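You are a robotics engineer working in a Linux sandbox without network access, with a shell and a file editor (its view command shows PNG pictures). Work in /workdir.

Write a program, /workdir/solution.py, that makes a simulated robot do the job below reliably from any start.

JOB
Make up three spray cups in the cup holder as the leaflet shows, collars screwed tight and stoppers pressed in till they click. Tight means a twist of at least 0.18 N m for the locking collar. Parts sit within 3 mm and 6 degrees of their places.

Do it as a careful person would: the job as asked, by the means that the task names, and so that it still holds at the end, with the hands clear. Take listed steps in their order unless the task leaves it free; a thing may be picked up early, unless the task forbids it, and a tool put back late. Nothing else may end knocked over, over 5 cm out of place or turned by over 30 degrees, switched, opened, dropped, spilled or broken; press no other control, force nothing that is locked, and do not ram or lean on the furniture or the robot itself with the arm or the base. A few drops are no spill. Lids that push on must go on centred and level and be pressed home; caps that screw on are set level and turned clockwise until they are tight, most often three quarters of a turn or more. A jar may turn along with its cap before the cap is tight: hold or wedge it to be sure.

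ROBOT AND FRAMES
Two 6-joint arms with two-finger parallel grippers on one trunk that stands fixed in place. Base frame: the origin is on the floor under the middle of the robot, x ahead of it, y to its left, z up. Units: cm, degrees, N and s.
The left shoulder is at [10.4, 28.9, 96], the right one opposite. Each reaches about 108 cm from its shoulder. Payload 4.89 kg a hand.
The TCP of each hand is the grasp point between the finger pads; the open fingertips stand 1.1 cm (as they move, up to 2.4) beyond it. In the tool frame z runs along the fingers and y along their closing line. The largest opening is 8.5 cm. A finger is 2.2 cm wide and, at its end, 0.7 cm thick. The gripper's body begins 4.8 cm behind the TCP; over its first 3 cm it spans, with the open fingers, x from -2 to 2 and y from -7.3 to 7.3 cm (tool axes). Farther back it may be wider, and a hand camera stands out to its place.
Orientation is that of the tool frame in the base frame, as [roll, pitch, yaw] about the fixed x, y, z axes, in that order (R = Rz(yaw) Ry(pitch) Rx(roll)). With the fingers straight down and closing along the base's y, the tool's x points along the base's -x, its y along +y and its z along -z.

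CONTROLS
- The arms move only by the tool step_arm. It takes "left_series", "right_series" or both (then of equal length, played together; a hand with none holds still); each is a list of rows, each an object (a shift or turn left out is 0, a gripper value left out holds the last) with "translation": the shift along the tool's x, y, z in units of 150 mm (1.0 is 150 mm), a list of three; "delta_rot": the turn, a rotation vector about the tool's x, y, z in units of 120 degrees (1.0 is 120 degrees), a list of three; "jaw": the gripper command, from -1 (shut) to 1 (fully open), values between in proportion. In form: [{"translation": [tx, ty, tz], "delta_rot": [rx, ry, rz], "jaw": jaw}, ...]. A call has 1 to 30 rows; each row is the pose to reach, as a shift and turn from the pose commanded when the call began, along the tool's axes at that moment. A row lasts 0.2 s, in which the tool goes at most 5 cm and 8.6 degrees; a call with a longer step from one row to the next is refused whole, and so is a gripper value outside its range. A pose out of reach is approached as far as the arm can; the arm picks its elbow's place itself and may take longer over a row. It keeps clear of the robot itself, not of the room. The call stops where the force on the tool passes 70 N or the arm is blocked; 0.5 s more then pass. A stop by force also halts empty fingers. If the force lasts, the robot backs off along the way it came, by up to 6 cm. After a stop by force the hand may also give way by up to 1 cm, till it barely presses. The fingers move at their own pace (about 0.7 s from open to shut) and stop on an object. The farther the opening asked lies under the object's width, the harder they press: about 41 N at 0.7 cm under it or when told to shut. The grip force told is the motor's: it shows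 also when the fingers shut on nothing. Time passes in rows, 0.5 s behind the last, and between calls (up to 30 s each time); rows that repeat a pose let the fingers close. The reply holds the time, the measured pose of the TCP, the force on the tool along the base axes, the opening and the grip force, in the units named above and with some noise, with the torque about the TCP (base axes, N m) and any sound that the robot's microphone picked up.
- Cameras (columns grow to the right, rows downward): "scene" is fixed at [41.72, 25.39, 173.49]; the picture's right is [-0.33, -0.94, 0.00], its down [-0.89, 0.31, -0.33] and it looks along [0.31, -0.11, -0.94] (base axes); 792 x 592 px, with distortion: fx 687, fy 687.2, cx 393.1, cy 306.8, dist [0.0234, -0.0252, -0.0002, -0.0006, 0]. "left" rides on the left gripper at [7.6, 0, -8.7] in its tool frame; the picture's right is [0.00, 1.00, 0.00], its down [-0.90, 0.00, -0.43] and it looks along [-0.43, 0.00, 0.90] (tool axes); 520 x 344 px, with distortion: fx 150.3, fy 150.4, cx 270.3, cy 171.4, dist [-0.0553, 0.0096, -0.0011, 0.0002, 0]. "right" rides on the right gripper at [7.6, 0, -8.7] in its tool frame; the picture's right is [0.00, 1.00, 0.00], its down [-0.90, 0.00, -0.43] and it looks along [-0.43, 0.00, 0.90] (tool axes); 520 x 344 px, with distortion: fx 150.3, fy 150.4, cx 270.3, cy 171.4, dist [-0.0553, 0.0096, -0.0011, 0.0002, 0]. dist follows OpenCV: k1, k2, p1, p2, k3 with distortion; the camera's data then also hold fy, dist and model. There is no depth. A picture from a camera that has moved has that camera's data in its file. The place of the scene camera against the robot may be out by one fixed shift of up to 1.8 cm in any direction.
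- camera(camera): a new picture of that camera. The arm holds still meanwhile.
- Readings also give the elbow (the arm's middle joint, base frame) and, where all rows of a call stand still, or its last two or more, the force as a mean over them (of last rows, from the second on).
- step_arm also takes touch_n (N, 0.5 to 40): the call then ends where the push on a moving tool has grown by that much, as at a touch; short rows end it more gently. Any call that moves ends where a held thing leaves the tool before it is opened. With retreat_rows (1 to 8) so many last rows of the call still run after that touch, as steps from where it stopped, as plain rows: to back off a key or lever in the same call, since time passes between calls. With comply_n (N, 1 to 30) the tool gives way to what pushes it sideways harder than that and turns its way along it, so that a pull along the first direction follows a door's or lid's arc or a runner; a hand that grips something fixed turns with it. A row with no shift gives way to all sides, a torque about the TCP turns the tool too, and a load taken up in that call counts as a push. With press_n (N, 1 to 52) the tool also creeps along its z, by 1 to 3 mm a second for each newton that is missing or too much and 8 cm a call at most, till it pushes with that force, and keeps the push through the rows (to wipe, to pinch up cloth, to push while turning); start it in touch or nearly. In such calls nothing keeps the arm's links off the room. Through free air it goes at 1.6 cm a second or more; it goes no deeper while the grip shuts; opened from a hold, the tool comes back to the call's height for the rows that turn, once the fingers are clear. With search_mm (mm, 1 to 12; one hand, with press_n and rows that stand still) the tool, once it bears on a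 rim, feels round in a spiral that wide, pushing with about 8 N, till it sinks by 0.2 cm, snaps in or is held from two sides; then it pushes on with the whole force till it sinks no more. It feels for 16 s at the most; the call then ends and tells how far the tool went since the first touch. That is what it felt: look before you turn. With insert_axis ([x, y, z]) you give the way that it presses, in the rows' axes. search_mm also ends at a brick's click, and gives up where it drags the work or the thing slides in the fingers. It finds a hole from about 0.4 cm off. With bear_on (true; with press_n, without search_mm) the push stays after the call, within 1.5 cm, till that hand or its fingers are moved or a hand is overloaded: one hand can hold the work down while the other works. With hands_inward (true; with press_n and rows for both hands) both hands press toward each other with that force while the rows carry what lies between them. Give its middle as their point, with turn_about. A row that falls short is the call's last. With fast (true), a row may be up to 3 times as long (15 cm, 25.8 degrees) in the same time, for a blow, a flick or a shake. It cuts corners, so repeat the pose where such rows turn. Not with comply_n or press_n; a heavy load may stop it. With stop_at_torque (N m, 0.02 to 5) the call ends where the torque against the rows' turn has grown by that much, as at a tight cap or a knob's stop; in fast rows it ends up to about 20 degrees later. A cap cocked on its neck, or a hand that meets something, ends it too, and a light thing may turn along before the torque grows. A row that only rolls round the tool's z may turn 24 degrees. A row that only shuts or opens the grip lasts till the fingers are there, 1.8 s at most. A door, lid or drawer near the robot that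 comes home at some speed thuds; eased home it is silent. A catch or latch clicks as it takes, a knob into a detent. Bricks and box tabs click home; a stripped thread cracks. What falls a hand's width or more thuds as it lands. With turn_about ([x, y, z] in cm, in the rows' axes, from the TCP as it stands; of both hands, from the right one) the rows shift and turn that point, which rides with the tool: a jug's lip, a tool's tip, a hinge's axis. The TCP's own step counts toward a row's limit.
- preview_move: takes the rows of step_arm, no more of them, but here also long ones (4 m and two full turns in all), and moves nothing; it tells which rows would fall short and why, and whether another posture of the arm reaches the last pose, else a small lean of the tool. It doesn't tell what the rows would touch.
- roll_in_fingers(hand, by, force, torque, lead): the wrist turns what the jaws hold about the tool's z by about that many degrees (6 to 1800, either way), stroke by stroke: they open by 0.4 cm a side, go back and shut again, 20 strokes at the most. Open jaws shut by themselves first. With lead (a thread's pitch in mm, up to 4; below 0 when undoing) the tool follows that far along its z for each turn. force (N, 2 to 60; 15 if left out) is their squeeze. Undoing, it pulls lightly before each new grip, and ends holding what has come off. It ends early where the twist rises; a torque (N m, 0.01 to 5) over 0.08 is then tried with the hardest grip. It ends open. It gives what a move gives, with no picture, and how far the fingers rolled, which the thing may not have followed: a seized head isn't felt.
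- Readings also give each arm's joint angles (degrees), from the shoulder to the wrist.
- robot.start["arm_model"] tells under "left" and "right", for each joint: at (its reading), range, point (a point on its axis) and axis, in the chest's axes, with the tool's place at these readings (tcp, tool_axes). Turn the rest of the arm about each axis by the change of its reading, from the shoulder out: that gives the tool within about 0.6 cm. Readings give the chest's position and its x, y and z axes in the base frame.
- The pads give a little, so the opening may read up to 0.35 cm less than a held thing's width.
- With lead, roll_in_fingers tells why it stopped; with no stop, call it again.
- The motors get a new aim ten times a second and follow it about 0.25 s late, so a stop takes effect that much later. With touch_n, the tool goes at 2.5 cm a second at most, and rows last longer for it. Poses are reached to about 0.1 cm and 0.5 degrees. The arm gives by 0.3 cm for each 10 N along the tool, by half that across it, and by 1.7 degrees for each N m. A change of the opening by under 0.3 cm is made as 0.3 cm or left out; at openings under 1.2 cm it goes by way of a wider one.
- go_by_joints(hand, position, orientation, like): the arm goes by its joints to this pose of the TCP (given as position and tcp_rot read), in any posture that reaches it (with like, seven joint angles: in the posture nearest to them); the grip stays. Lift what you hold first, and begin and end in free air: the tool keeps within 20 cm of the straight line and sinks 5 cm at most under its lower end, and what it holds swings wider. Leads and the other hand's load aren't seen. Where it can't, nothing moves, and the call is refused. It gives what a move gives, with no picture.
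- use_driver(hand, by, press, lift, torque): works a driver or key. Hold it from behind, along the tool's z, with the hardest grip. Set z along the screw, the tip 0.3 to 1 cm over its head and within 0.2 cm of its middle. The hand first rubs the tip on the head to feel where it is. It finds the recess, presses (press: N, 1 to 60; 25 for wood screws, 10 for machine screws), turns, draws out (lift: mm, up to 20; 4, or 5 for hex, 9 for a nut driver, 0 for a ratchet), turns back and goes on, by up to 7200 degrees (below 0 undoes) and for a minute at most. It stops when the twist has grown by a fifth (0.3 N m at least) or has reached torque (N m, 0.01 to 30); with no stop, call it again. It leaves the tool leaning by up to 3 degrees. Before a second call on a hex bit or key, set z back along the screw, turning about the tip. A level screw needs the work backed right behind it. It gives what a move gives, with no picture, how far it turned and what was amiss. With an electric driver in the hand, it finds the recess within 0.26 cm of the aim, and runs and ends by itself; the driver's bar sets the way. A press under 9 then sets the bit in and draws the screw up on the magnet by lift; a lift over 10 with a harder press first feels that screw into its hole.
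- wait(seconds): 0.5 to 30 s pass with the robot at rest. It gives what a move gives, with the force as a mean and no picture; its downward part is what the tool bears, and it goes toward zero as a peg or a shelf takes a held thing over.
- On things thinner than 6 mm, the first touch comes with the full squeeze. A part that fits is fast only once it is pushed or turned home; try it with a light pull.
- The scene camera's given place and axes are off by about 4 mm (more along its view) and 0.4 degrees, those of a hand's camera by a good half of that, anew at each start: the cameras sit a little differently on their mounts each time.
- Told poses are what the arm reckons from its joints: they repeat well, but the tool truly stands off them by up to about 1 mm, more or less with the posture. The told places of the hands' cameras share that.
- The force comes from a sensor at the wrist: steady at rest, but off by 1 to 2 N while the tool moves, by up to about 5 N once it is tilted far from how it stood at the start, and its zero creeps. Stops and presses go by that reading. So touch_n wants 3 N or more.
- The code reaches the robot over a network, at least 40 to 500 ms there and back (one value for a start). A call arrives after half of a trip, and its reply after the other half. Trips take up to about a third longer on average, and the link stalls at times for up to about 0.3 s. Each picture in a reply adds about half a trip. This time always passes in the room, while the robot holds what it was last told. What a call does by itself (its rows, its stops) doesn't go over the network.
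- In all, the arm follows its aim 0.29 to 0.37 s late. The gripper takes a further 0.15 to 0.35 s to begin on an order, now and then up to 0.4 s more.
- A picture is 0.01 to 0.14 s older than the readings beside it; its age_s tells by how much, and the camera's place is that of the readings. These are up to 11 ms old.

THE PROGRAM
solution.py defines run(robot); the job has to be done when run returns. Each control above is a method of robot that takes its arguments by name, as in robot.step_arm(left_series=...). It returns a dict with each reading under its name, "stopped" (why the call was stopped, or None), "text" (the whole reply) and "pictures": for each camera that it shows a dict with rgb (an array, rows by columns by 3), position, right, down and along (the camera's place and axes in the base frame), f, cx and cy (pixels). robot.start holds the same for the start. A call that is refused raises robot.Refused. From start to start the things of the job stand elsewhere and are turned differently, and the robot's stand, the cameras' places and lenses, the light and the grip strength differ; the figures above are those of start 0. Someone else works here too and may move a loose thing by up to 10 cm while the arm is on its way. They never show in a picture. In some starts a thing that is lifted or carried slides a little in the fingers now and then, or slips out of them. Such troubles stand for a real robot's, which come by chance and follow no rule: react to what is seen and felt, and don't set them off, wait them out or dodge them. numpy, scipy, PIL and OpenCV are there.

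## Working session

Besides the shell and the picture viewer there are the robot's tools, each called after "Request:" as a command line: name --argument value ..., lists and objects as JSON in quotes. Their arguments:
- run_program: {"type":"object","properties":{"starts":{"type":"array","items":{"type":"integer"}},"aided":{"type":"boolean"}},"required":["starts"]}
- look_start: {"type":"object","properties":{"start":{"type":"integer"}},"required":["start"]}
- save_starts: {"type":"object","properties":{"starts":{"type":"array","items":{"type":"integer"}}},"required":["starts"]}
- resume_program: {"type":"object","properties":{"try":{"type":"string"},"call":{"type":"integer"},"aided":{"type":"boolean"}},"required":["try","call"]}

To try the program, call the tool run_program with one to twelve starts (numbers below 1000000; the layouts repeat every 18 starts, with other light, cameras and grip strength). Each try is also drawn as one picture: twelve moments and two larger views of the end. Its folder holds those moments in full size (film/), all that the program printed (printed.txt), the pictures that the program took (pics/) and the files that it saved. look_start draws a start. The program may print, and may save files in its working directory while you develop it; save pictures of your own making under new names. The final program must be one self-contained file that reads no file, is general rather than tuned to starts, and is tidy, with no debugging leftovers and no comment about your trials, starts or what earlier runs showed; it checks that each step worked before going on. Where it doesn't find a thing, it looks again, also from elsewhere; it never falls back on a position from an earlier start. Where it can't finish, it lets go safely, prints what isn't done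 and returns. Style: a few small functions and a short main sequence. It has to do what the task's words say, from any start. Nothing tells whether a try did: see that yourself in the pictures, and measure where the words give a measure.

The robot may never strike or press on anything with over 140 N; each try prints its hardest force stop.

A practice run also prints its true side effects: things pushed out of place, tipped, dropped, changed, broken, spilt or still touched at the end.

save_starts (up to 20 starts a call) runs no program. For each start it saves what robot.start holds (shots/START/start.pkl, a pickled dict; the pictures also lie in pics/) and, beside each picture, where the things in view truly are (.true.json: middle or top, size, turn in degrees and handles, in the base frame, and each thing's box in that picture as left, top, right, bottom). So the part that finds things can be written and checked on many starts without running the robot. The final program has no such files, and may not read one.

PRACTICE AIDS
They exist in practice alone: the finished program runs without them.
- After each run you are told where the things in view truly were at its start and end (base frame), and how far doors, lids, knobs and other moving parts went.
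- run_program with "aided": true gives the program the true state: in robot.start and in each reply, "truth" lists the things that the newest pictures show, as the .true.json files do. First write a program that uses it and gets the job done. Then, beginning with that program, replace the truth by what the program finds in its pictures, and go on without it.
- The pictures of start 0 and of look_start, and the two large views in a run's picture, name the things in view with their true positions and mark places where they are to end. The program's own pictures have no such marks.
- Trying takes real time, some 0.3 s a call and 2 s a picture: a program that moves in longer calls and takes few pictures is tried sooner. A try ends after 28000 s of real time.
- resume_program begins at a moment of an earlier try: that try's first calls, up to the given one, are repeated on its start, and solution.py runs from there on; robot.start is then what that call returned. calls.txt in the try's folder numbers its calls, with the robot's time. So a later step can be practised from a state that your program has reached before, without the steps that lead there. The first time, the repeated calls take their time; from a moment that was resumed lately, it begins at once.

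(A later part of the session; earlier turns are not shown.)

Request:
run_program --starts '[100,101,102,103,104,105,106,107,108,109,110,111]' --aided true

```text
start 100: the program ran to its end; ended at 896 s after 550 calls; force stops 0; side effects: none; picture: runs/021_start100/film.png
truly, at the start (base frame, cm): outer cup middle [70.6, 38.6, 78.8], turned -52.0 degrees; cup liner middle [80.4, 37.8, 78.6], turned -13.0 degrees; strainer lid middle [67.7, -20.7, 77.0], turned -90.0 degrees; outer cup middle [71.2, 22.2, 78.8], turned 114.0 degrees; cup liner middle [67.4, 13.1, 77.4], turned -9.0 degrees; strainer lid middle [67.7, -29.5, 77.0], turned -90.0 degrees; outer cup middle [81.4, 18.6, 78.8], turned 179.0 degrees; cup liner middle [79.8, 26.2, 78.6], turned 57.0 degrees; strainer lid middle [66.1, -41.6, 77.0], turned 156.0 degrees; locking collar middle [76.3, -20.7, 76.0], turned -90.0 degrees; spout stopper middle [83.3, -20.7, 76.4], turned -90.0 degrees; locking collar middle [76.3, -29.5, 76.0], turned -90.0 degrees; spout stopper middle [82.1, -27.8, 76.1], turned 63.0 degrees; locking collar middle [77.9, -39.6, 76.0], turned 37.0 degrees; spout stopper middle [83.6, -43.1, 75.2], turned -179.0 degrees; cup board middle [74.8, 27.7, 74.6], turned -93.0 degrees
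truly, at the end (base frame, cm): outer cup middle [77.9, -1.1, 78.6], turned -124.0 degrees; cup liner middle [80.4, 37.8, 78.6], turned -13.0 degrees; strainer lid middle [67.7, -20.7, 77.0], turned -90.0 degrees; outer cup middle [77.9, -9.9, 78.6], turned 93.0 degrees; cup liner middle [67.4, 13.1, 77.4], turned -9.0 degrees; strainer lid middle [67.7, -29.5, 77.0], turned -90.0 degrees; outer cup middle [86.7, 10.7, 76.3], turned 23.0 degrees; cup liner middle [79.8, 26.2, 78.6], turned 57.0 degrees; strainer lid middle [66.1, -41.6, 77.0], turned 156.0 degrees; locking collar middle [76.3, -20.7, 76.0], turned -90.0 degrees; spout stopper middle [83.3, -20.7, 76.4], turned -90.0 degrees; locking collar middle [76.3, -29.5, 76.0], turned -90.0 degrees; spout stopper middle [82.1, -27.8, 76.1], turned 63.0 degrees; locking collar middle [77.9, -39.6, 76.0], turned 37.0 degrees; spout stopper middle [83.6, -43.1, 75.2], turned -179.0 degrees; lid board middle [74.9, -29.5, 75.0], turned -90.0 degrees
cup 3: the part slipped out
cup 3: no way to bring a cup to the holder
cup 3: no way to bring a cup to the holder
cup 3: no way to bring a cup to the holder
cup 3: no way to bring a cup to the holder
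cup 3: no way to bring a cup to the holder
cup 3: no way to bring a cup to the holder
cup 3: no way to bring a cup to the holder
Not finished: cup 3 could not be put in place

start 101: the program ran to its end; ended at 1461 s after 749 calls; force stops 0; side effects: none; picture: runs/021_start101/film.png
truly, at the start (base frame, cm): outer cup middle [60.8, 38.9, 78.8], turned -154.0 degrees; cup liner middle [68.7, 36.7, 78.6], turned 162.0 degrees; strainer lid middle [62.7, -20.7, 77.0], turned -90.0 degrees; outer cup middle [65.4, 22.9, 78.8], turned -64.0 degrees; cup liner middle [76.9, 26.1, 78.6], turned 73.0 degrees; strainer lid middle [62.7, -29.5, 77.0], turned -90.0 degrees; outer cup middle [64.0, 12.7, 77.6], turned 89.0 degrees; cup liner middle [82.1, 20.3, 76.1], turned 98.0 degrees; strainer lid middle [62.7, -38.3, 77.0], turned -90.0 degrees; locking collar middle [72.2, -19.4, 76.0], turned -4.0 degrees; spout stopper middle [78.3, -20.7, 76.4], turned -90.0 degrees; locking collar middle [71.3, -29.5, 76.0], turned -90.0 degrees; spout stopper middle [77.0, -31.5, 76.1], turned -163.0 degrees; locking collar middle [70.8, -39.4, 76.0], turned 1.0 degrees; spout stopper middle [76.6, -39.7, 76.1], turned -175.0 degrees; cup board middle [68.9, 27.0, 74.6], turned -90.0 degrees
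truly, at the end (base frame, cm): outer cup middle [73.0, -1.0, 78.6], turned 19.0 degrees; cup liner middle [72.8, -9.7, 78.9], turned -10.0 degrees; strainer lid middle [73.0, 7.7, 83.4], turned 160.0 degrees; outer cup middle [73.0, 7.7, 78.6], turned 160.0 degrees; cup liner middle [73.0, -1.0, 78.9], turned -77.0 degrees; strainer lid middle [72.8, -9.7, 83.4], turned 92.0 degrees; outer cup middle [72.9, -9.8, 78.6], turned -51.0 degrees; cup liner middle [73.0, 7.7, 78.9], turned -109.0 degrees; strainer lid middle [73.0, -1.0, 83.4], turned 177.0 degrees; locking collar middle [72.9, -9.8, 82.2], turned -27.0 degrees; spout stopper middle [73.0, 7.7, 85.6], turned -75.0 degrees; locking collar middle [73.0, 7.7, 82.2], turned 177.0 degrees; spout stopper middle [73.0, -1.0, 85.6], turned -168.0 degrees; locking collar middle [73.0, -1.0, 82.2], turned -42.0 degrees; spout stopper middle [72.8, -9.7, 85.6], turned -167.0 degrees; lid board middle [69.9, -29.5, 75.0], turned -90.0 degrees
cup 2: the part slipped out
liner 2: the part slipped out
liner 3: the part slipped out
lid 2: the part slipped out
lid 1: the part slipped out

start 102: the program ran to its end; ended at 1663 s after 945 calls; force stops 0; side effects: none; picture: runs/021_start102/film.png
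truly, at the start (base frame, cm): outer cup middle [70.0, 49.0, 76.3], turned 10.0 degrees; cup liner middle [82.0, 43.5, 78.6], turned 5.0 degrees; strainer lid middle [72.8, -18.8, 77.0], turned 14.0 degrees; outer cup middle [71.7, 32.8, 78.8], turned -99.0 degrees; cup liner middle [93.4, 31.4, 76.1], turned -86.0 degrees; strainer lid middle [72.1, -26.9, 77.0], turned -173.0 degrees; outer cup middle [70.8, 23.9, 78.8], turned -61.0 degrees; cup liner middle [86.6, 23.3, 78.6], turned -179.0 degrees; strainer lid middle [70.5, -38.4, 76.5], turned 40.0 degrees; locking collar middle [81.3, -15.7, 76.0], turned -90.0 degrees; spout stopper middle [88.3, -15.7, 76.4], turned -90.0 degrees; locking collar middle [81.3, -24.5, 76.0], turned -90.0 degrees; spout stopper middle [88.3, -24.5, 76.4], turned -90.0 degrees; locking collar middle [80.2, -36.8, 76.0], turned 75.0 degrees; spout stopper middle [93.5, -15.1, 74.9], turned 80.0 degrees; cup board middle [78.9, 32.0, 74.6], turned -90.0 degrees
truly, at the end (base frame, cm): outer cup middle [82.9, 12.8, 78.6], turned 102.0 degrees; cup liner middle [83.0, -4.9, 78.9], turned -45.0 degrees; strainer lid middle [82.9, 4.1, 83.4], turned -96.0 degrees; outer cup middle [82.9, -4.9, 78.6], turned 37.0 degrees; cup liner middle [83.0, 12.8, 78.9], turned 58.0 degrees; strainer lid middle [83.0, 12.8, 83.4], turned 86.0 degrees; outer cup middle [82.9, 4.0, 78.6], turned -140.0 degrees; cup liner middle [82.9, 4.1, 78.9], turned 6.0 degrees; strainer lid middle [83.0, -5.0, 83.4], turned 74.0 degrees; locking collar middle [82.9, 4.0, 82.2], turned 142.0 degrees; spout stopper middle [88.3, -15.7, 76.4], turned -90.0 degrees; locking collar middle [82.9, 12.8, 82.2], turned 159.0 degrees; spout stopper middle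 [88.3, -24.5, 76.4], turned -90.0 degrees; locking collar middle [74.8, 8.9, 74.8], turned 92.0 degrees; spout stopper middle [93.5, -15.1, 74.9], turned 80.0 degrees; cup board middle [78.9, 32.0, 74.6], turned -90.0 degrees
cup 1: the part slipped out
cup 2: the part slipped out
cup 3: the part slipped out
lid 1: the part slipped out
lid 1: no way to bring a lid to the holder
lid 1: no way to bring a lid to the holder
collar 3: the part slipped out
collar 3: the part slipped out
collar 3: the hand met something at the collar
collar 3: the part slipped out
collar 1: no way to bring a collar to the holder
collar 1: no way to bring a collar to the holder
collar 1: no way to bring a collar to the holder
collar 1: no way to bring a collar to the holder
collar 1: no way to bring a collar to the holder
collar 1: no way to bring a collar to the holder
collar 1: no way to bring a collar to the holder
collar 1: no way to bring a collar to the holder
Not finished: collar 1 could not be put in place

start 103: the program ran to its end; ended at 1341 s after 776 calls; force stops 0; side effects: none; picture: runs/021_start103/film.png
truly, at the start (base frame, cm): outer cup middle [59.6, 43.9, 76.3], turned 4.0 degrees; cup liner middle [72.1, 34.1, 78.6], turned 153.0 degrees; strainer lid middle [57.7, -20.7, 77.0], turned -90.0 degrees; outer cup middle [58.7, 26.9, 78.8], turned 163.0 degrees; cup liner middle [70.5, 26.8, 78.6], turned 173.0 degrees; strainer lid middle [59.5, -28.9, 77.0], turned -90.0 degrees; outer cup middle [56.5, 19.5, 78.8], turned -79.0 degrees; cup liner middle [75.6, 18.3, 77.3], turned 98.0 degrees; strainer lid middle [58.1, -40.4, 77.0], turned -160.0 degrees; locking collar middle [67.5, -19.6, 76.0], turned 16.0 degrees; spout stopper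 middle [73.3, -20.7, 76.4], turned -90.0 degrees; locking collar middle [66.3, -29.5, 76.0], turned -90.0 degrees; spout stopper middle [73.3, -29.5, 76.4], turned -90.0 degrees; locking collar middle [66.6, -41.2, 76.0], turned -62.0 degrees; spout stopper middle [77.7, -32.6, 74.9], turned -21.0 degrees; cup board middle [63.9, 27.0, 74.6], turned -90.0 degrees
truly, at the end (base frame, cm): outer cup middle [68.0, 7.7, 78.6], turned 66.0 degrees; cup liner middle [68.0, -9.9, 78.9], turned 62.0 degrees; strainer lid middle [67.8, -1.1, 83.4], turned 133.0 degrees; outer cup middle [68.0, -9.8, 78.6], turned 88.0 degrees; cup liner middle [67.8, -1.1, 78.9], turned -22.0 degrees; strainer lid middle [68.0, 7.7, 83.4], turned -180.0 degrees; outer cup middle [67.9, -1.1, 78.6], turned 97.0 degrees; cup liner middle [68.0, 7.7, 78.9], turned -48.0 degrees; strainer lid middle [68.0, -9.8, 83.4], turned -168.0 degrees; locking collar middle [67.9, -1.1, 82.2], turned -80.0 degrees; spout stopper middle [73.3, -20.7, 76.4], turned -90.0 degrees; locking collar middle [58.2, -6.6, 74.8], turned -95.0 degrees; spout stopper middle [73.3, -29.5, 76.4], turned -90.0 degrees; locking collar middle [68.0, 7.7, 82.2], turned -106.0 degrees; spout stopper middle [77.7, -32.6, 74.9], turned -21.0 degrees; cup board middle [63.9, 27.0, 74.6], turned -90.0 degrees
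cup 3: the part slipped out
liner 2: the part slipped out
liner 2: the part slipped out
liner 2: the part slipped out
lid 2: the part slipped out
lid 2: the part slipped out
collar 2: the part slipped out
collar 1: no way to bring a collar to the holder
collar 1: no way to bring a collar to the holder
collar 1: no way to bring a collar to the holder
collar 1: no way to bring a collar to the holder
collar 1: no way to bring a collar to the holder
collar 1: no way to bring a collar to the holder
collar 1: no way to bring a collar to the holder
collar 1: no way to bring a collar to the holder
Not finished: collar 1 could not be put in place

start 104: the program ran to its end; ended at 1490 s after 812 calls; force stops 0; side effects: none; picture: runs/021_start104/film.png
truly, at the start (base frame, cm): outer cup middle [67.4, 37.1, 78.8], turned 104.0 degrees; cup liner middle [78.4, 37.7, 78.6], turned -60.0 degrees; strainer lid middle [68.3, -20.0, 77.0], turned -93.0 degrees; outer cup middle [66.9, 28.2, 78.8], turned 100.0 degrees; cup liner middle [78.1, 27.0, 78.6], turned -90.0 degrees; strainer lid middle [67.9, -28.8, 77.0], turned -93.0 degrees; outer cup middle [69.0, 10.5, 76.3], turned 180.0 degrees; cup liner middle [78.1, 18.9, 78.6], turned -90.0 degrees; strainer lid middle [67.1, -40.7, 77.0], turned 38.0 degrees; locking collar middle [75.4, -21.1, 76.0], turned -89.0 degrees; spout stopper middle [79.8, -22.2, 76.1], turned 142.0 degrees; locking collar middle [76.5, -29.2, 76.0], turned -93.0 degrees; spout stopper middle [82.2, -24.9, 76.1], turned 110.0 degrees; locking collar middle [76.0, -38.0, 76.0], turned -93.0 degrees; spout stopper middle [83.0, -38.3, 76.4], turned -93.0 degrees; cup board middle [73.9, 27.0, 74.6], turned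 -90.0 degrees
truly, at the end (base frame, cm): outer cup middle [77.9, -1.1, 78.6], turned -90.0 degrees; cup liner middle [77.9, -9.7, 78.9], turned 150.0 degrees; strainer lid middle [77.8, -1.2, 83.4], turned 153.0 degrees; outer cup middle [77.9, -9.7, 78.6], turned -54.0 degrees; cup liner middle [78.0, 7.7, 78.9], turned -52.0 degrees; strainer lid middle [78.1, 7.8, 83.4], turned 173.0 degrees; outer cup middle [78.0, 7.7, 78.6], turned 139.0 degrees; cup liner middle [77.9, -1.1, 78.9], turned 158.0 degrees; strainer lid middle [77.9, -9.7, 83.4], turned -65.0 degrees; locking collar middle [77.9, -1.1, 82.2], turned -110.0 degrees; spout stopper middle [77.8, -1.2, 85.6], turned 17.0 degrees; locking collar middle [77.9, -9.7, 82.2], turned -165.0 degrees; spout stopper middle [77.9, -9.7, 85.6], turned -124.0 degrees; locking collar middle [78.0, 7.7, 82.2], turned -131.0 degrees; spout stopper middle [78.1, 7.8, 85.6], turned -61.0 degrees; cup board middle [73.9, 27.0, 74.6], turned -90.0 degrees
liner 1: the part slipped out
liner 2: the part slipped out
liner 3: the part slipped out
liner 3: no clear way for the left arm
liner 3: no clear way for the left arm
liner 3: the part slipped out
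stopper 2: the part slipped out
stopper 1: the part slipped out

start 105: the program ran to its end; ended at 1219 s after 733 calls; force stops 0; side effects: none; picture: runs/021_start105/film.png
truly, at the start (base frame, cm): outer cup middle [62.3, 35.5, 78.8], turned 86.0 degrees; cup liner middle [74.4, 37.6, 78.6], turned 127.0 degrees; strainer lid middle [62.7, -20.7, 77.0], turned -90.0 degrees; outer cup middle [65.6, 26.6, 78.8], turned -94.0 degrees; cup liner middle [74.0, 26.0, 78.6], turned -94.0 degrees; strainer lid middle [62.7, -29.5, 77.0], turned -90.0 degrees; outer cup middle [65.0, 18.6, 78.8], turned -94.0 degrees; cup liner middle [72.2, 17.8, 78.6], turned -169.0 degrees; strainer lid middle [63.8, -40.3, 77.0], turned 8.0 degrees; locking collar middle [71.3, -20.7, 76.0], turned -90.0 degrees; spout stopper middle [78.3, -20.7, 76.4], turned -90.0 degrees; locking collar middle [71.3, -29.5, 76.0], turned -90.0 degrees; spout stopper middle [78.3, -29.5, 76.4], turned -90.0 degrees; locking collar middle [71.3, -38.3, 76.0], turned -90.0 degrees; spout stopper middle [80.4, -37.9, 76.1], turned -4.0 degrees; lid board middle [69.9, -29.5, 75.0], turned -90.0 degrees
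truly, at the end (base frame, cm): outer cup middle [72.9, -9.8, 78.6], turned 93.0 degrees; cup liner middle [73.0, -9.8, 78.9], turned 86.0 degrees; strainer lid middle [73.0, -1.0, 83.4], turned 164.0 degrees; outer cup middle [72.9, 7.7, 78.6], turned 85.0 degrees; cup liner middle [72.8, 7.7, 78.9], turned 115.0 degrees; strainer lid middle [72.8, 7.7, 83.4], turned -171.0 degrees; outer cup middle [73.0, -1.1, 78.6], turned 127.0 degrees; cup liner middle [73.0, -1.1, 78.9], turned 99.0 degrees; strainer lid middle [72.9, -9.8, 83.4], turned 40.0 degrees; locking collar middle [72.9, 7.7, 82.2], turned 158.0 degrees; spout stopper middle [78.3, -20.7, 76.4], turned -90.0 degrees; locking collar middle [73.0, -1.1, 82.2], turned -134.0 degrees; spout stopper middle [78.3, -29.5, 76.4], turned -90.0 degrees; locking collar middle [66.2, -5.5, 75.3], turned -138.0 degrees; spout stopper middle [80.4, -37.9, 76.1], turned -4.0 degrees; lid board middle [69.9, -29.5, 75.0], turned -90.0 degrees
cup 1: the part slipped out
cup 3: the part slipped out
liner 2: the liner is not in the fingers as it should be
liner 3: the liner is not in the fingers as it should be
liner 3: the part slipped out
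lid 2: the part slipped out
lid 2: no way to bring a lid to the holder
collar 2: the part slipped out
collar 1: no way to bring a collar to the holder
collar 1: no way to bring a collar to the holder
collar 1: no way to bring a collar to the holder
collar 1: no way to bring a collar to the holder
collar 1: no way to bring a collar to the holder
collar 1: no way to bring a collar to the holder
collar 1: no way to bring a collar to the holder
collar 1: no way to bring a collar to the holder
Not finished: collar 1 could not be put in place

start 106: the program ran to its end; ended at 1122 s after 637 calls; force stops 0; side effects: none; picture: runs/021_start106/film.png
truly, at the start (base frame, cm): outer cup middle [69.2, 40.6, 78.8], turned -94.0 degrees; cup liner middle [77.6, 40.0, 78.6], turned -94.0 degrees; strainer lid middle [67.7, -15.7, 77.0], turned -90.0 degrees; outer cup middle [68.6, 32.6, 78.8], turned -94.0 degrees; cup liner middle [65.6, 17.7, 77.4], turned 78.0 degrees; strainer lid middle [67.7, -24.5, 77.0], turned -90.0 degrees; outer cup middle [68.1, 24.5, 78.8], turned -94.0 degrees; cup liner middle [79.5, 21.8, 78.6], turned 107.0 degrees; strainer lid middle [65.0, -35.0, 77.0], turned 154.0 degrees; locking collar middle [76.3, -15.7, 76.0], turned -90.0 degrees; spout stopper middle [83.3, -15.7, 76.4], turned -90.0 degrees; locking collar middle [76.3, -24.5, 76.0], turned -90.0 degrees; spout stopper middle [81.8, -23.2, 76.1], turned 86.0 degrees; locking collar middle [76.3, -33.3, 76.0], turned -90.0 degrees; spout stopper middle [83.3, -33.3, 76.4], turned -90.0 degrees; cup board middle [72.8, 32.2, 74.6], turned -94.0 degrees
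truly, at the end (base frame, cm): outer cup middle [78.0, 4.0, 78.6], turned -158.0 degrees; cup liner middle [77.9, -4.8, 78.9], turned -141.0 degrees; strainer lid middle [67.7, -15.7, 77.0], turned -90.0 degrees; outer cup middle [77.8, -4.8, 78.6], turned -144.0 degrees; cup liner middle [79.0, 12.7, 83.9], turned -166.0 degrees; strainer lid middle [67.7, -24.5, 77.0], turned -90.0 degrees; outer cup middle [77.9, 12.7, 78.6], turned -139.0 degrees; cup liner middle [78.1, 3.9, 78.9], turned 159.0 degrees; strainer lid middle [65.0, -35.0, 77.0], turned 154.0 degrees; locking collar middle [76.3, -15.7, 76.0], turned -90.0 degrees; spout stopper middle [83.3, -15.7, 76.4], turned -90.0 degrees; locking collar middle [76.3, -24.5, 76.0], turned -90.0 degrees; spout stopper middle [81.8, -23.2, 76.1], turned 86.0 degrees; locking collar middle [76.3, -33.3, 76.0], turned -90.0 degrees; spout stopper middle [83.3, -33.3, 76.4], turned -90.0 degrees; cup board middle [72.8, 32.2, 74.6], turned -94.0 degrees
cup 1: a part is no longer where it was
cup 1: the part slipped out
liner 1: the part slipped out
liner 2: the part slipped out
liner 3: the part slipped out
liner 3: the part slipped out
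liner 3: no way to bring a liner to the holder
liner 3: no way to bring a liner to the holder
liner 3: no way to bring a liner to the holder
liner 3: no way to bring a liner to the holder
liner 3: no way to bring a liner to the holder
liner 3: no way to bring a liner to the holder
Not finished: liner 3 could not be put in place

start 107: the program ran to its end; ended at 1114 s after 611 calls; force stops 0; side effects: none; picture: runs/021_start107/film.png
truly, at the start (base frame, cm): outer cup middle [73.3, 41.9, 78.8], turned -10.0 degrees; cup liner middle [84.6, 41.0, 78.6], turned 85.0 degrees; strainer lid middle [72.6, -15.6, 77.0], turned -92.0 degrees; outer cup middle [81.7, 31.3, 78.8], turned -173.0 degrees; cup liner middle [89.4, 32.9, 77.4], turned 162.0 degrees; strainer lid middle [71.5, -25.1, 77.0], turned -33.0 degrees; outer cup middle [72.5, 23.4, 78.8], turned 82.0 degrees; cup liner middle [72.4, 31.5, 78.6], turned -5.0 degrees; strainer lid middle [72.1, -33.1, 77.0], turned -92.0 degrees; locking collar middle [81.2, -15.8, 76.0], turned -92.0 degrees; spout stopper middle [88.2, -16.0, 76.4], turned -92.0 degrees; locking collar middle [81.0, -24.6, 76.0], turned -92.0 degrees; spout stopper middle [88.0, -24.8, 76.4], turned -92.0 degrees; locking collar middle [80.7, -33.4, 76.0], turned -92.0 degrees; spout stopper middle [87.8, -39.8, 74.9], turned -144.0 degrees; lid board middle [79.6, -24.6, 75.0], turned -92.0 degrees
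truly, at the end (base frame, cm): outer cup middle [83.0, 4.0, 78.6], turned 145.0 degrees; cup liner middle [83.0, 4.1, 78.9], turned -84.0 degrees; strainer lid middle [83.0, 4.1, 83.4], turned 156.0 degrees; outer cup middle [82.8, -4.8, 78.6], turned 152.0 degrees; cup liner middle [82.9, 12.9, 78.9], turned -9.0 degrees; strainer lid middle [82.8, -4.8, 83.4], turned -24.0 degrees; outer cup middle [82.9, 12.9, 78.6], turned 16.0 degrees; cup liner middle [82.8, -4.8, 78.9], turned -48.0 degrees; strainer lid middle [82.9, 12.9, 83.4], turned -178.0 degrees; locking collar middle [82.8, -4.8, 82.5], turned -50.0 degrees; spout stopper middle [88.2, -16.0, 76.4], turned -92.0 degrees; locking collar middle [83.0, 4.0, 82.2], turned 159.0 degrees; spout stopper middle [88.0, -24.8, 76.4], turned -92.0 degrees; locking collar middle [82.9, 12.9, 82.2], turned 161.0 degrees; spout stopper middle [87.8, -39.8, 74.9], turned -144.0 degrees; cup board middle [78.9, 32.0, 74.6], turned -90.0 degrees
liner 3: the part slipped out
collar 1: the part slipped out
collar 1: the right arm fell short
collar 1: the right arm fell short
collar 1: no way to bring a collar to the holder
collar 1: the left arm fell short
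collar 1: the right arm fell short
collar 1: no way to bring a collar to the holder
collar 1: no way to bring a collar to the holder
Not finished: collar 1 could not be put in place

start 108: the program ran to its end; ended at 619 s after 401 calls; force stops 0; side effects: none; picture: runs/021_start108/film.png
truly, at the start (base frame, cm): outer cup middle [74.8, 45.2, 78.8], turned -90.0 degrees; cup liner middle [83.2, 45.1, 78.6], turned -90.0 degrees; strainer lid middle [72.7, -10.7, 77.0], turned -90.0 degrees; outer cup middle [71.1, 37.5, 78.8], turned 26.0 degrees; cup liner middle [83.2, 37.0, 78.6], turned -90.0 degrees; strainer lid middle [72.7, -19.5, 77.0], turned -90.0 degrees; outer cup middle [73.5, 25.3, 78.8], turned 21.0 degrees; cup liner middle [85.8, 26.6, 78.6], turned 65.0 degrees; strainer lid middle [69.5, -28.7, 77.0], turned -21.0 degrees; locking collar middle [81.3, -10.7, 76.0], turned -90.0 degrees; spout stopper middle [88.0, -8.7, 76.1], turned 167.0 degrees; locking collar middle [81.3, -19.5, 76.0], turned -90.0 degrees; spout stopper middle [88.3, -19.5, 76.4], turned -90.0 degrees; locking collar middle [79.4, -27.9, 76.0], turned 180.0 degrees; spout stopper middle [88.3, -28.3, 76.4], turned -90.0 degrees; cup board middle [79.0, 37.1, 74.6], turned -90.0 degrees
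truly, at the end (base frame, cm): outer cup middle [87.5, 4.0, 77.3], turned -124.0 degrees; cup liner middle [83.2, 45.1, 78.6], turned -90.0 degrees; strainer lid middle [72.7, -10.7, 77.0], turned -90.0 degrees; outer cup middle [83.0, 8.9, 78.6], turned -179.0 degrees; cup liner middle [83.2, 37.0, 78.6], turned -90.0 degrees; strainer lid middle [72.7, -19.5, 77.0], turned -90.0 degrees; outer cup middle [82.9, 0.1, 78.6], turned 6.0 degrees; cup liner middle [85.8, 26.6, 78.6], turned 65.0 degrees; strainer lid middle [69.5, -28.7, 77.0], turned -21.0 degrees; locking collar middle [81.3, -10.7, 76.0], turned -90.0 degrees; spout stopper middle [88.0, -8.7, 76.1], turned 167.0 degrees; locking collar middle [81.3, -19.5, 76.0], turned -90.0 degrees; spout stopper middle [88.3, -19.5, 76.4], turned -90.0 degrees; locking collar middle [79.4, -27.9, 76.0], turned 180.0 degrees; spout stopper middle [88.3, -28.3, 76.4], turned -90.0 degrees; cup board middle [79.0, 37.1, 74.6], turned -90.0 degrees
cup 1: the part slipped out
cup 2: the part slipped out
cup 2: the left arm fell short
cup 2: the part slipped out
cup 3: no way to bring a cup to the holder
cup 3: no way to bring a cup to the holder
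cup 3: no way to bring a cup to the holder
cup 3: no way to bring a cup to the holder
cup 3: no way to bring a cup to the holder
cup 3: no way to bring a cup to the holder
cup 3: no way to bring a cup to the holder
cup 3: no way to bring a cup to the holder
Not finished: cup 3 could not be put in place

start 109: the program ran to its end; ended at 798 s after 447 calls; force stops 0; side effects: none; picture: runs/021_start109/film.png
truly, at the start (base frame, cm): outer cup middle [54.6, 44.3, 76.3], turned 85.0 degrees; cup liner middle [71.9, 48.7, 78.6], turned 83.0 degrees; strainer lid middle [62.7, -10.7, 77.0], turned -90.0 degrees; outer cup middle [64.7, 37.0, 78.8], turned -90.0 degrees; cup liner middle [60.8, 21.7, 77.4], turned 24.0 degrees; strainer lid middle [62.7, -19.5, 77.0], turned -90.0 degrees; outer cup middle [75.1, 37.5, 78.8], turned 139.0 degrees; cup liner middle [81.2, 34.0, 76.1], turned 114.0 degrees; strainer lid middle [60.7, -30.2, 77.0], turned -126.0 degrees; locking collar middle [71.3, -10.7, 76.0], turned -90.0 degrees; spout stopper middle [77.7, -15.3, 76.1], turned -60.0 degrees; locking collar middle [71.3, -19.5, 76.0], turned -90.0 degrees; spout stopper middle [78.3, -19.5, 76.4], turned -90.0 degrees; locking collar middle [69.4, -32.6, 75.8], turned -112.0 degrees; spout stopper middle [85.8, -30.5, 74.9], turned 151.0 degrees; cup board middle [68.9, 37.0, 74.6], turned -90.0 degrees
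truly, at the end (base frame, cm): outer cup middle [72.8, 17.7, 78.6], turned 74.0 degrees; cup liner middle [72.9, 0.1, 78.9], turned 29.0 degrees; strainer lid middle [62.7, -10.7, 77.0], turned -90.0 degrees; outer cup middle [72.8, 9.0, 78.6], turned 125.0 degrees; cup liner middle [72.8, 9.0, 78.9], turned -5.0 degrees; strainer lid middle [62.7, -19.5, 77.0], turned -90.0 degrees; outer cup middle [72.9, 0.1, 78.6], turned 114.0 degrees; cup liner middle [90.0, 31.4, 76.1], turned 105.0 degrees; strainer lid middle [60.7, -30.2, 77.0], turned -126.0 degrees; locking collar middle [71.3, -10.7, 76.0], turned -90.0 degrees; spout stopper middle [77.7, -15.3, 76.1], turned -60.0 degrees; locking collar middle [71.3, -19.5, 76.0], turned -90.0 degrees; spout stopper middle [78.3, -19.5, 76.4], turned -90.0 degrees; locking collar middle [69.4, -32.6, 75.8], turned -112.0 degrees; spout stopper middle [85.8, -30.5, 74.9], turned 151.0 degrees; cup board middle [68.9, 37.0, 74.6], turned -90.0 degrees
cup 1: the part slipped out
cup 2: the part slipped out
cup 2: the part slipped out
liner 3: the part slipped out
liner 3: no way to bring a liner to the holder
liner 3: no way to bring a liner to the holder
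liner 3: no way to bring a liner to the holder
liner 3: no way to bring a liner to the holder
liner 3: no way to bring a liner to the holder
liner 3: no way to bring a liner to the holder
liner 3: no way to bring a liner to the holder
Not finished: liner 3 could not be put in place

start 110: the program ran to its end; ended at 1276 s after 733 calls; force stops 0; side effects: none; picture: runs/021_start110/film.png
truly, at the start (base frame, cm): outer cup middle [52.9, 41.7, 76.3], turned 92.0 degrees; cup liner middle [71.9, 42.1, 78.6], turned 91.0 degrees; strainer lid middle [57.7, -15.7, 77.0], turned -90.0 degrees; outer cup middle [61.8, 30.5, 78.8], turned -88.0 degrees; cup liner middle [72.4, 31.3, 78.6], turned -173.0 degrees; strainer lid middle [58.4, -26.3, 77.0], turned -146.0 degrees; outer cup middle [59.5, 21.7, 78.8], turned 126.0 degrees; cup liner middle [71.2, 24.5, 78.6], turned 95.0 degrees; strainer lid middle [56.3, -36.4, 77.0], turned -122.0 degrees; locking collar middle [66.3, -15.7, 76.0], turned -90.0 degrees; spout stopper middle [73.3, -15.7, 76.4], turned -90.0 degrees; locking collar middle [66.3, -24.5, 76.0], turned -90.0 degrees; spout stopper middle [73.3, -24.5, 76.4], turned -90.0 degrees; locking collar middle [66.3, -33.3, 76.0], turned -90.0 degrees; spout stopper middle [74.2, -39.4, 74.9], turned -175.0 degrees; cup board middle [66.0, 30.7, 74.6], turned -88.0 degrees
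truly, at the end (base frame, cm): outer cup middle [68.0, 12.7, 78.6], turned -24.0 degrees; cup liner middle [68.0, -4.7, 78.9], turned 39.0 degrees; strainer lid middle [67.9, 12.8, 83.4], turned 143.0 degrees; outer cup middle [68.0, -4.7, 78.6], turned -117.0 degrees; cup liner middle [67.9, 4.1, 78.9], turned 109.0 degrees; strainer lid middle [68.0, -4.7, 83.4], turned -130.0 degrees; outer cup middle [67.9, 4.1, 78.6], turned -23.0 degrees; cup liner middle [68.0, 12.7, 78.9], turned -59.0 degrees; strainer lid middle [67.9, 4.1, 83.4], turned -79.0 degrees; locking collar middle [60.0, 7.4, 74.8], turned -74.0 degrees; spout stopper middle [73.3, -15.7, 76.4], turned -90.0 degrees; locking collar middle [68.0, 12.7, 82.2], turned 160.0 degrees; spout stopper middle [73.3, -24.5, 76.4], turned -90.0 degrees; locking collar middle [67.9, 4.1, 82.5], turned -33.0 degrees; spout stopper middle [74.2, -39.4, 74.9], turned -175.0 degrees; lid board middle [64.9, -24.5, 75.0], turned -90.0 degrees
cup 2: the part slipped out
lid 3: the part slipped out
collar 3: the part slipped out
collar 2: the part slipped out
collar 2: the left arm fell short
collar 2: the left arm fell short
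collar 2: the left arm fell short
collar 2: the left arm fell short
collar 2: the right arm fell short
collar 2: stopped in row 3 (left hand): the held thing left the tool; the commanded pose is now the measured one
collar 2: the left arm fell short
Not finished: collar 2 could not be put in place

start 111: the program ran to its end; ended at 1016 s after 632 calls; force stops 0; side effects: none; picture: runs/021_start111/film.png
truly, at the start (base frame, cm): outer cup middle [54.1, 43.9, 76.3], turned 71.0 degrees; cup liner middle [71.9, 42.7, 78.6], turned -156.0 degrees; strainer lid middle [58.1, -13.4, 77.0], turned 138.0 degrees; outer cup middle [62.1, 32.4, 78.8], turned -96.0 degrees; cup liner middle [70.4, 31.5, 78.6], turned -96.0 degrees; strainer lid middle [57.7, -24.5, 77.0], turned -90.0 degrees; outer cup middle [60.8, 21.9, 78.8], turned -1.0 degrees; cup liner middle [71.7, 24.9, 78.6], turned 79.0 degrees; strainer lid middle [53.7, -38.6, 76.4], turned -88.0 degrees; locking collar middle [68.0, -16.9, 76.0], turned 88.0 degrees; spout stopper middle [73.3, -15.7, 76.4], turned -90.0 degrees; locking collar middle [65.1, -24.4, 76.0], turned -172.0 degrees; spout stopper middle [73.3, -24.5, 76.4], turned -90.0 degrees; locking collar middle [65.9, -36.1, 76.0], turned -112.0 degrees; spout stopper middle [78.2, -32.0, 74.9], turned -12.0 degrees; cup board middle [66.3, 32.0, 74.6], turned -96.0 degrees
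truly, at the end (base frame, cm): outer cup middle [67.9, 12.8, 78.6], turned 63.0 degrees; cup liner middle [67.7, -4.7, 78.9], turned 131.0 degrees; strainer lid middle [67.8, 12.8, 83.4], turned 155.0 degrees; outer cup middle [67.9, 3.9, 78.6], turned -69.0 degrees; cup liner middle [67.9, 12.8, 78.9], turned -140.0 degrees; strainer lid middle [68.0, 3.9, 83.4], turned -84.0 degrees; outer cup middle [67.8, -4.8, 78.6], turned -21.0 degrees; cup liner middle [68.0, 3.9, 78.9], turned 102.0 degrees; strainer lid middle [67.7, -4.8, 83.4], turned 30.0 degrees; locking collar middle [68.0, -16.9, 76.0], turned 88.0 degrees; spout stopper middle [73.3, -15.7, 76.4], turned -90.0 degrees; locking collar middle [65.1, -24.4, 76.0], turned -172.0 degrees; spout stopper middle [73.3, -24.5, 76.4], turned -90.0 degrees; locking collar middle [67.9, 12.8, 82.5], turned -32.0 degrees; spout stopper middle [78.2, -32.0, 74.9], turned -12.0 degrees; lid board middle [64.9, -24.5, 75.0], turned -90.0 degrees
cup 1: the part slipped out
liner 1: the part slipped out
lid 2: the part slipped out
collar 3: the part slipped out
collar 3: the left arm fell short
collar 3: the left arm fell short
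collar 3: the right arm fell short
collar 3: no way to bring a collar to the holder
collar 3: the right arm fell short
collar 3: the right arm fell short
collar 3: the left arm fell short
Not finished: collar 3 could not be put in place
```

```bash
cd /workdir && for s in 100 101 102 103 104 105 106 107 108 109 110 111; do echo "== $s"; grep '^#' runs/021_start$s/log.txt | grep 'DROP\|UNSEEN\|STRAY\|GHOST\|PRINT\|review' | sed 's/^# t[0-9]* //' | awk '{k=$0; sub(/^c[0-9]* /,"",k); if(!(k in s)||k~/DROP/){print}; s[k]=1}' | grep -v 'slipped out\|review . [01]$\|Not fin' | cut -c1-130 | head -24; done
```

```text
== 100
c106 DROP cup 6.0 row 1 of 5
c169 UNSEEN outer cup [ 8.75 11.69 76.3 ] 87
c169 PRINT cup 3: no way to bring a cup to the holder
c232 GHOST liner [ 8.58 11.75 76.12] 84 0.40
c295 GHOST liner [ 8.58 11.72 76.21] 84 0.36
c358 GHOST liner [ 8.58 11.74 76.14] 84 0.41
c421 GHOST liner [ 8.6  11.76 76.21] 84 0.36
c484 GHOST liner [ 8.59 11.72 76.11] 84 0.41
== 101
c92 DROP cup -1.0 row 0 of 27
c181 DROP liner -1.0 row 0 of 30
c208 review 1 2
c247 DROP liner 2.5 row 5 of 14
c269 STRAY cup liner [-6.93 10.07 76.7 ] err [-0.04 -0.05  0.1 ] tilt 94/94 0.45
c329 DROP lid 6.0 row 0 of 2
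c386 DROP lid 6.0 row 0 of 3
== 102
c61 DROP cup 9.0 row 2 of 4
c122 DROP cup 4.0 row 13 of 21
c214 DROP cup -1.0 row 0 of 27
c397 DROP lid 6.0 row 12 of 16
c421 STRAY strainer lid [ -2.35 -14.31  76.6 ] err [0.04 0.09 0.07] tilt 15/13 0.74
c421 GHOST lid [ 0.89  5.6  76.36] 141 0.49
c421 PRINT lid 1: no way to bring a lid to the holder
c440 STRAY strainer lid [ -2.35 -14.31  76.6 ] err [0.02 0.06 0.09] tilt 15/13 0.74
c440 GHOST lid [ 1.66  5.22 76.86] 0 0.37
c458 STRAY strainer lid [ -2.35 -14.31  76.6 ] err [0.01 0.09 0.11] tilt 16/13 0.72
c494 DROP collar 2.5 row 0 of 2
c516 GHOST lid [ 1.9 -5.7 76.6] 10 0.43
c530 DROP collar 9.0 row 3 of 5
c575 UNSEEN locking collar [-7.35  2.59 76.  ] 26
c584 PRINT collar 3: the hand met something at the collar
c626 UNSEEN locking collar [-7.75  3.29 76.1 ] 28
c626 UNSEEN locking collar [-8.15  4.89 74.8 ] 180
c626 GHOST lid [ 0.94 -9.44 79.11] 140 0.40
c640 DROP collar 4.0 row 0 of 2
c684 STRAY locking collar [-3.95  7.09 78.  ] err [ 0.09  0.06 -0.14] tilt 64/65 0.68
c813 PRINT collar 1: no way to bring a collar to the holder
== 103
c135 DROP cup -1.0 row 0 of 27
c235 DROP liner 2.5 row 2 of 5
c271 DROP liner 2.5 row 3 of 17
c377 DROP lid 6.0 row 0 of 2
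c400 STRAY strainer lid [-6.5  -3.27 76.3 ] err [0.03 0.06 0.09] tilt 17/18 0.81
c416 DROP lid -1.0 row 0 of 15
c440 STRAY strainer lid [ 0.   -0.07 83.4 ] err [0.05 0.08 0.17] tilt 0/0 0.74
c440 STRAY strainer lid [-6.5  -3.27 76.3 ] err [0.05 0.08 0.07] tilt 17/18 0.83
c569 DROP collar 1.0 row 0 of 2
c592 GHOST lid [ 1.95  6.12 76.67] 120 0.37
c645 PRINT collar 1: no way to bring a collar to the holder
== 104
c137 DROP liner -1.0 row 0 of 30
c163 review 0 2
c180 DROP liner -1.0 row 0 of 30
c207 review 1 2
c219 DROP liner 1.0 row 3 of 5
c246 PRINT liner 3: no clear way for the left arm
c310 DROP liner -1.0 row 0 of 30
c336 review 2 2
c650 DROP stopper -1.0 row 0 of 16
c673 STRAY spout stopper [-0.12 -0.12 85.7 ] err [0.11 0.06 0.37] tilt 180/0 0.42
c673 GHOST collar [ 2.11 -5.9  75.77] 180 0.41
c735 DROP stopper 4.0 row 17 of 23
== 105
c66 DROP cup -1.0 row 0 of 27
c131 DROP cup -1.0 row 0 of 26
c193 PRINT liner 2: the liner is not in the fingers as it should be
c246 PRINT liner 3: the liner is not in the fingers as it should be
c280 DROP liner -1.0 row 0 of 30
c306 review 2 2
c344 DROP lid -1.0 row 0 of 16
c368 STRAY strainer lid [ 0.14  0.01 83.4 ] err [0.01 0.01 0.12] tilt 0/0 0.70
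c368 GHOST lid [ 1.84  5.43 76.81] 0 0.37
c382 PRINT lid 2: no way to bring a lid to the holder
c524 DROP collar 4.0 row 0 of 2
c548 STRAY locking collar [-6.66 -4.49 75.3 ] err [-0.08 -0.01  0.13] tilt 167/168 0.75
c548 GHOST lid [ 1.86 -5.61 76.81] 0 0.36
c601 PRINT collar 1: no way to bring a collar to the holder
c624 STRAY locking collar [-6.66 -4.49 75.3 ] err [-0.09 -0.03  0.14] tilt 167/168 0.71
c642 STRAY locking collar [-6.66 -4.49 75.3 ] err [-0.08  0.02  0.14] tilt 167/168 0.78
c660 STRAY locking collar [-6.66 -4.49 75.3 ] err [-0.08  0.01  0.14] tilt 167/168 0.77
c679 STRAY locking collar [-6.66 -4.49 75.3 ] err [-0.08  0.01  0.15] tilt 167/168 0.75
c697 STRAY locking collar [-6.66 -4.49 75.3 ] err [-0.07  0.01  0.13] tilt 167/168 0.78
c715 STRAY locking collar [-6.66 -4.49 75.3 ] err [-0.09  0.    0.12] tilt 167/168 0.78
c733 STRAY locking collar [-6.66 -4.49 75.3 ] err [-0.08 -0.02  0.11] tilt 167/168 0.71
== 106
c55 PRINT cup 1: a part is no longer where it was
c92 DROP cup -1.0 row 0 of 27
c176 DROP liner 1.0 row 0 of 2
c234 DROP liner 2.5 row 0 of 2
c302 DROP liner 4.0 row 1 of 6
c340 DROP liner 1.0 row 0 of 3
c390 UNSEEN cup liner [ 1.09  8.81 83.9 ] 35
c390 PRINT liner 3: no way to bring a liner to the holder
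== 107
c183 DROP liner -1.0 row 0 of 30
c209 review 2 2
c402 DROP collar -1.0 row 0 of 30
c427 STRAY locking collar [ 0.05 -8.76 82.5 ] err [ 0.14  0.01 -0.02] tilt 0/0 0.65
c436 PRINT collar 1: the right arm fell short
c464 STRAY locking collar [-0.15 -8.76 82.5 ] err [ 0.19  0.09 -0.03] tilt 0/0 0.61
c501 STRAY locking collar [-0.05 -8.76 82.5 ] err [0.2  0.03 0.11] tilt 180/0 0.61
c501 GHOST lid [ 1.02 -6.04 76.56] 139 0.45
c501 GHOST collar [ 1.9  -5.79 75.77] 180 0.39
c501 PRINT collar 1: no way to bring a collar to the holder
c519 STRAY locking collar [-0.05 -8.76 82.5 ] err [ 0.2   0.04 -0.  ] tilt 0/0 0.64
c528 PRINT collar 1: the left arm fell short
c555 STRAY locking collar [-0.15 -8.76 82.5 ] err [0.19 0.09 0.02] tilt 0/0 0.62
c592 STRAY locking collar [-0.15 -8.76 82.5 ] err [0.22 0.07 0.08] tilt 180/0 0.61
c592 GHOST lid [ 1.   -6.03 76.65] 137 0.42
c611 STRAY locking collar [-0.15 -8.76 82.5 ] err [0.22 0.03 0.06] tilt 180/0 0.61
c611 GHOST lid [ 1.   -6.02 76.56] 140 0.45
== 108
c66 DROP cup -1.0 row 0 of 27
c105 DROP cup 2.5 row 0 of 2
c164 UNSEEN outer cup [-2.28  1.19 81.  ] 0
c179 PRINT cup 2: the left arm fell short
c208 STRAY outer cup [ 4.62 -5.01 77.3 ] err [ 0.04 -0.02  0.  ] tilt 88/88 0.46
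c222 DROP cup 6.0 row 0 of 2
c243 STRAY outer cup [ 4.62 -5.01 77.3 ] err [ 0.06 -0.01 -0.04] tilt 88/88 0.46
c270 PRINT cup 3: no way to bring a cup to the holder
c290 STRAY outer cup [ 4.62 -5.01 77.3 ] err [0.06 0.02 0.01] tilt 88/88 0.56
c308 STRAY outer cup [ 4.62 -5.01 77.3 ] err [0.07 0.04 0.  ] tilt 88/88 0.55
c326 STRAY outer cup [ 4.62 -5.01 77.3 ] err [ 0.05 -0.01 -0.02] tilt 88/88 0.57
c346 STRAY outer cup [ 4.62 -5.01 77.3 ] err [ 0.06  0.   -0.02] tilt 88/88 0.55
c364 STRAY outer cup [ 4.62 -5.01 77.3 ] err [ 0.06  0.05 -0.04] tilt 87/88 0.54
c383 STRAY outer cup [ 4.62 -5.01 77.3 ] err [ 0.06  0.01 -0.05] tilt 87/88 0.56
c401 STRAY outer cup [ 4.62 -5.01 77.3 ] err [ 0.07  0.02 -0.01] tilt 88/88 0.55
== 109
c62 DROP cup 4.0 row 0 of 2
c123 DROP cup 6.0 row 2 of 15
c162 DROP cup 9.0 row 0 of 4
c316 DROP liner 9.0 row 3 of 14
c338 PRINT liner 3: no way to bring a liner to the holder
== 110
c85 DROP cup 6.0 row 0 of 2
c258 DROP lid 4.0 row 0 of 2
c281 STRAY strainer lid [-6.83  5.77 75.9 ] err [ 0.14 -0.06  0.04] tilt 1/4 0.71
c356 DROP collar 9.0 row 3 of 5
c380 GHOST lid [ 1.82  5.44 76.84] 0 0.37
c380 GHOST lid [ 1.32 -6.05 76.52] 131 0.47
c472 DROP collar -1.0 row 0 of 30
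c497 STRAY locking collar [-0.03 -0.03 82.5 ] err [ 0.09 -0.02 -0.11] tilt 0/0 0.79
c497 GHOST lid [ 1.52 -6.09 76.66] 120 0.38
c506 PRINT collar 2: the left arm fell short
c533 STRAY locking collar [-0.03 -0.03 82.5 ] err [ 0.09 -0.04 -0.1 ] tilt 0/0 0.80
c570 STRAY locking collar [-0.03 -0.03 82.5 ] err [ 0.09 -0.   -0.1 ] tilt 0/0 0.80
c606 STRAY locking collar [ 0.07 -0.03 82.5 ] err [ 0.03 -0.01 -0.11] tilt 0/0 0.81
c642 STRAY locking collar [ 0.07 -0.03 82.5 ] err [ 0.03  0.01 -0.1 ] tilt 0/0 0.77
c651 PRINT collar 2: the right arm fell short
c679 STRAY locking collar [-0.03 -0.03 82.5 ] err [ 0.04 -0.07 -0.11] tilt 0/0 0.76
c679 GHOST lid [ 1.58 -6.23 76.65] 120 0.39
c688 PRINT collar 2: stopped in row 3 (left hand): the held thing left the tool; the commanded pose is now the measured one
c715 STRAY locking collar [-0.03  0.07 82.5 ] err [ 0.06 -0.01 -0.1 ] tilt 0/0 0.77
c715 GHOST lid [ 1.49 -6.07 76.65] 120 0.40
== 111
c61 DROP cup 9.0 row 2 of 4
c193 DROP liner -1.0 row 0 of 30
c219 review 0 2
c296 DROP lid 9.0 row 1 of 3
c382 DROP collar -1.0 row 0 of 30
c407 STRAY locking collar [ 0.04  8.84 82.5 ] err [ 0.01  0.02 -0.03] tilt 0/0 0.59
c407 GHOST lid [ 1.15  4.84 76.62] 120 0.36
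c407 GHOST lid [ 0.14 -5.33 76.14] 142 0.42
c416 PRINT collar 3: the left arm fell short
c443 STRAY locking collar [-0.06  8.94 82.5 ] err [ 0.06 -0.05 -0.04] tilt 0/0 0.59
c479 STRAY locking collar [-0.06  8.84 82.5 ] err [ 0.04  0.06 -0.05] tilt 0/0 0.50
c479 GHOST lid [ 1.7  -6.49 76.62] 120 0.38
c488 PRINT collar 3: the right arm fell short
c516 STRAY locking collar [ 0.04  8.84 82.5 ] err [-0.    0.08 -0.04] tilt 0/0 0.55
c516 GHOST lid [ 1.72 -6.44 76.62] 120 0.38
c519 PRINT collar 3: no way to bring a collar to the holder
c539 STRAY locking collar [ 0.04  8.84 82.5 ] err [-0.03  0.06 -0.01] tilt 0/0 0.62
c576 STRAY locking collar [ 0.04  8.84 82.5 ] err [-0.01  0.   -0.02] tilt 0/0 0.58
c614 STRAY locking collar [ 0.04  8.74 82.5 ] err [-0.01  0.01 -0.03] tilt 0/0 0.60
c614 GHOST lid [ 0.33  4.8  76.68] 120 0.37
```

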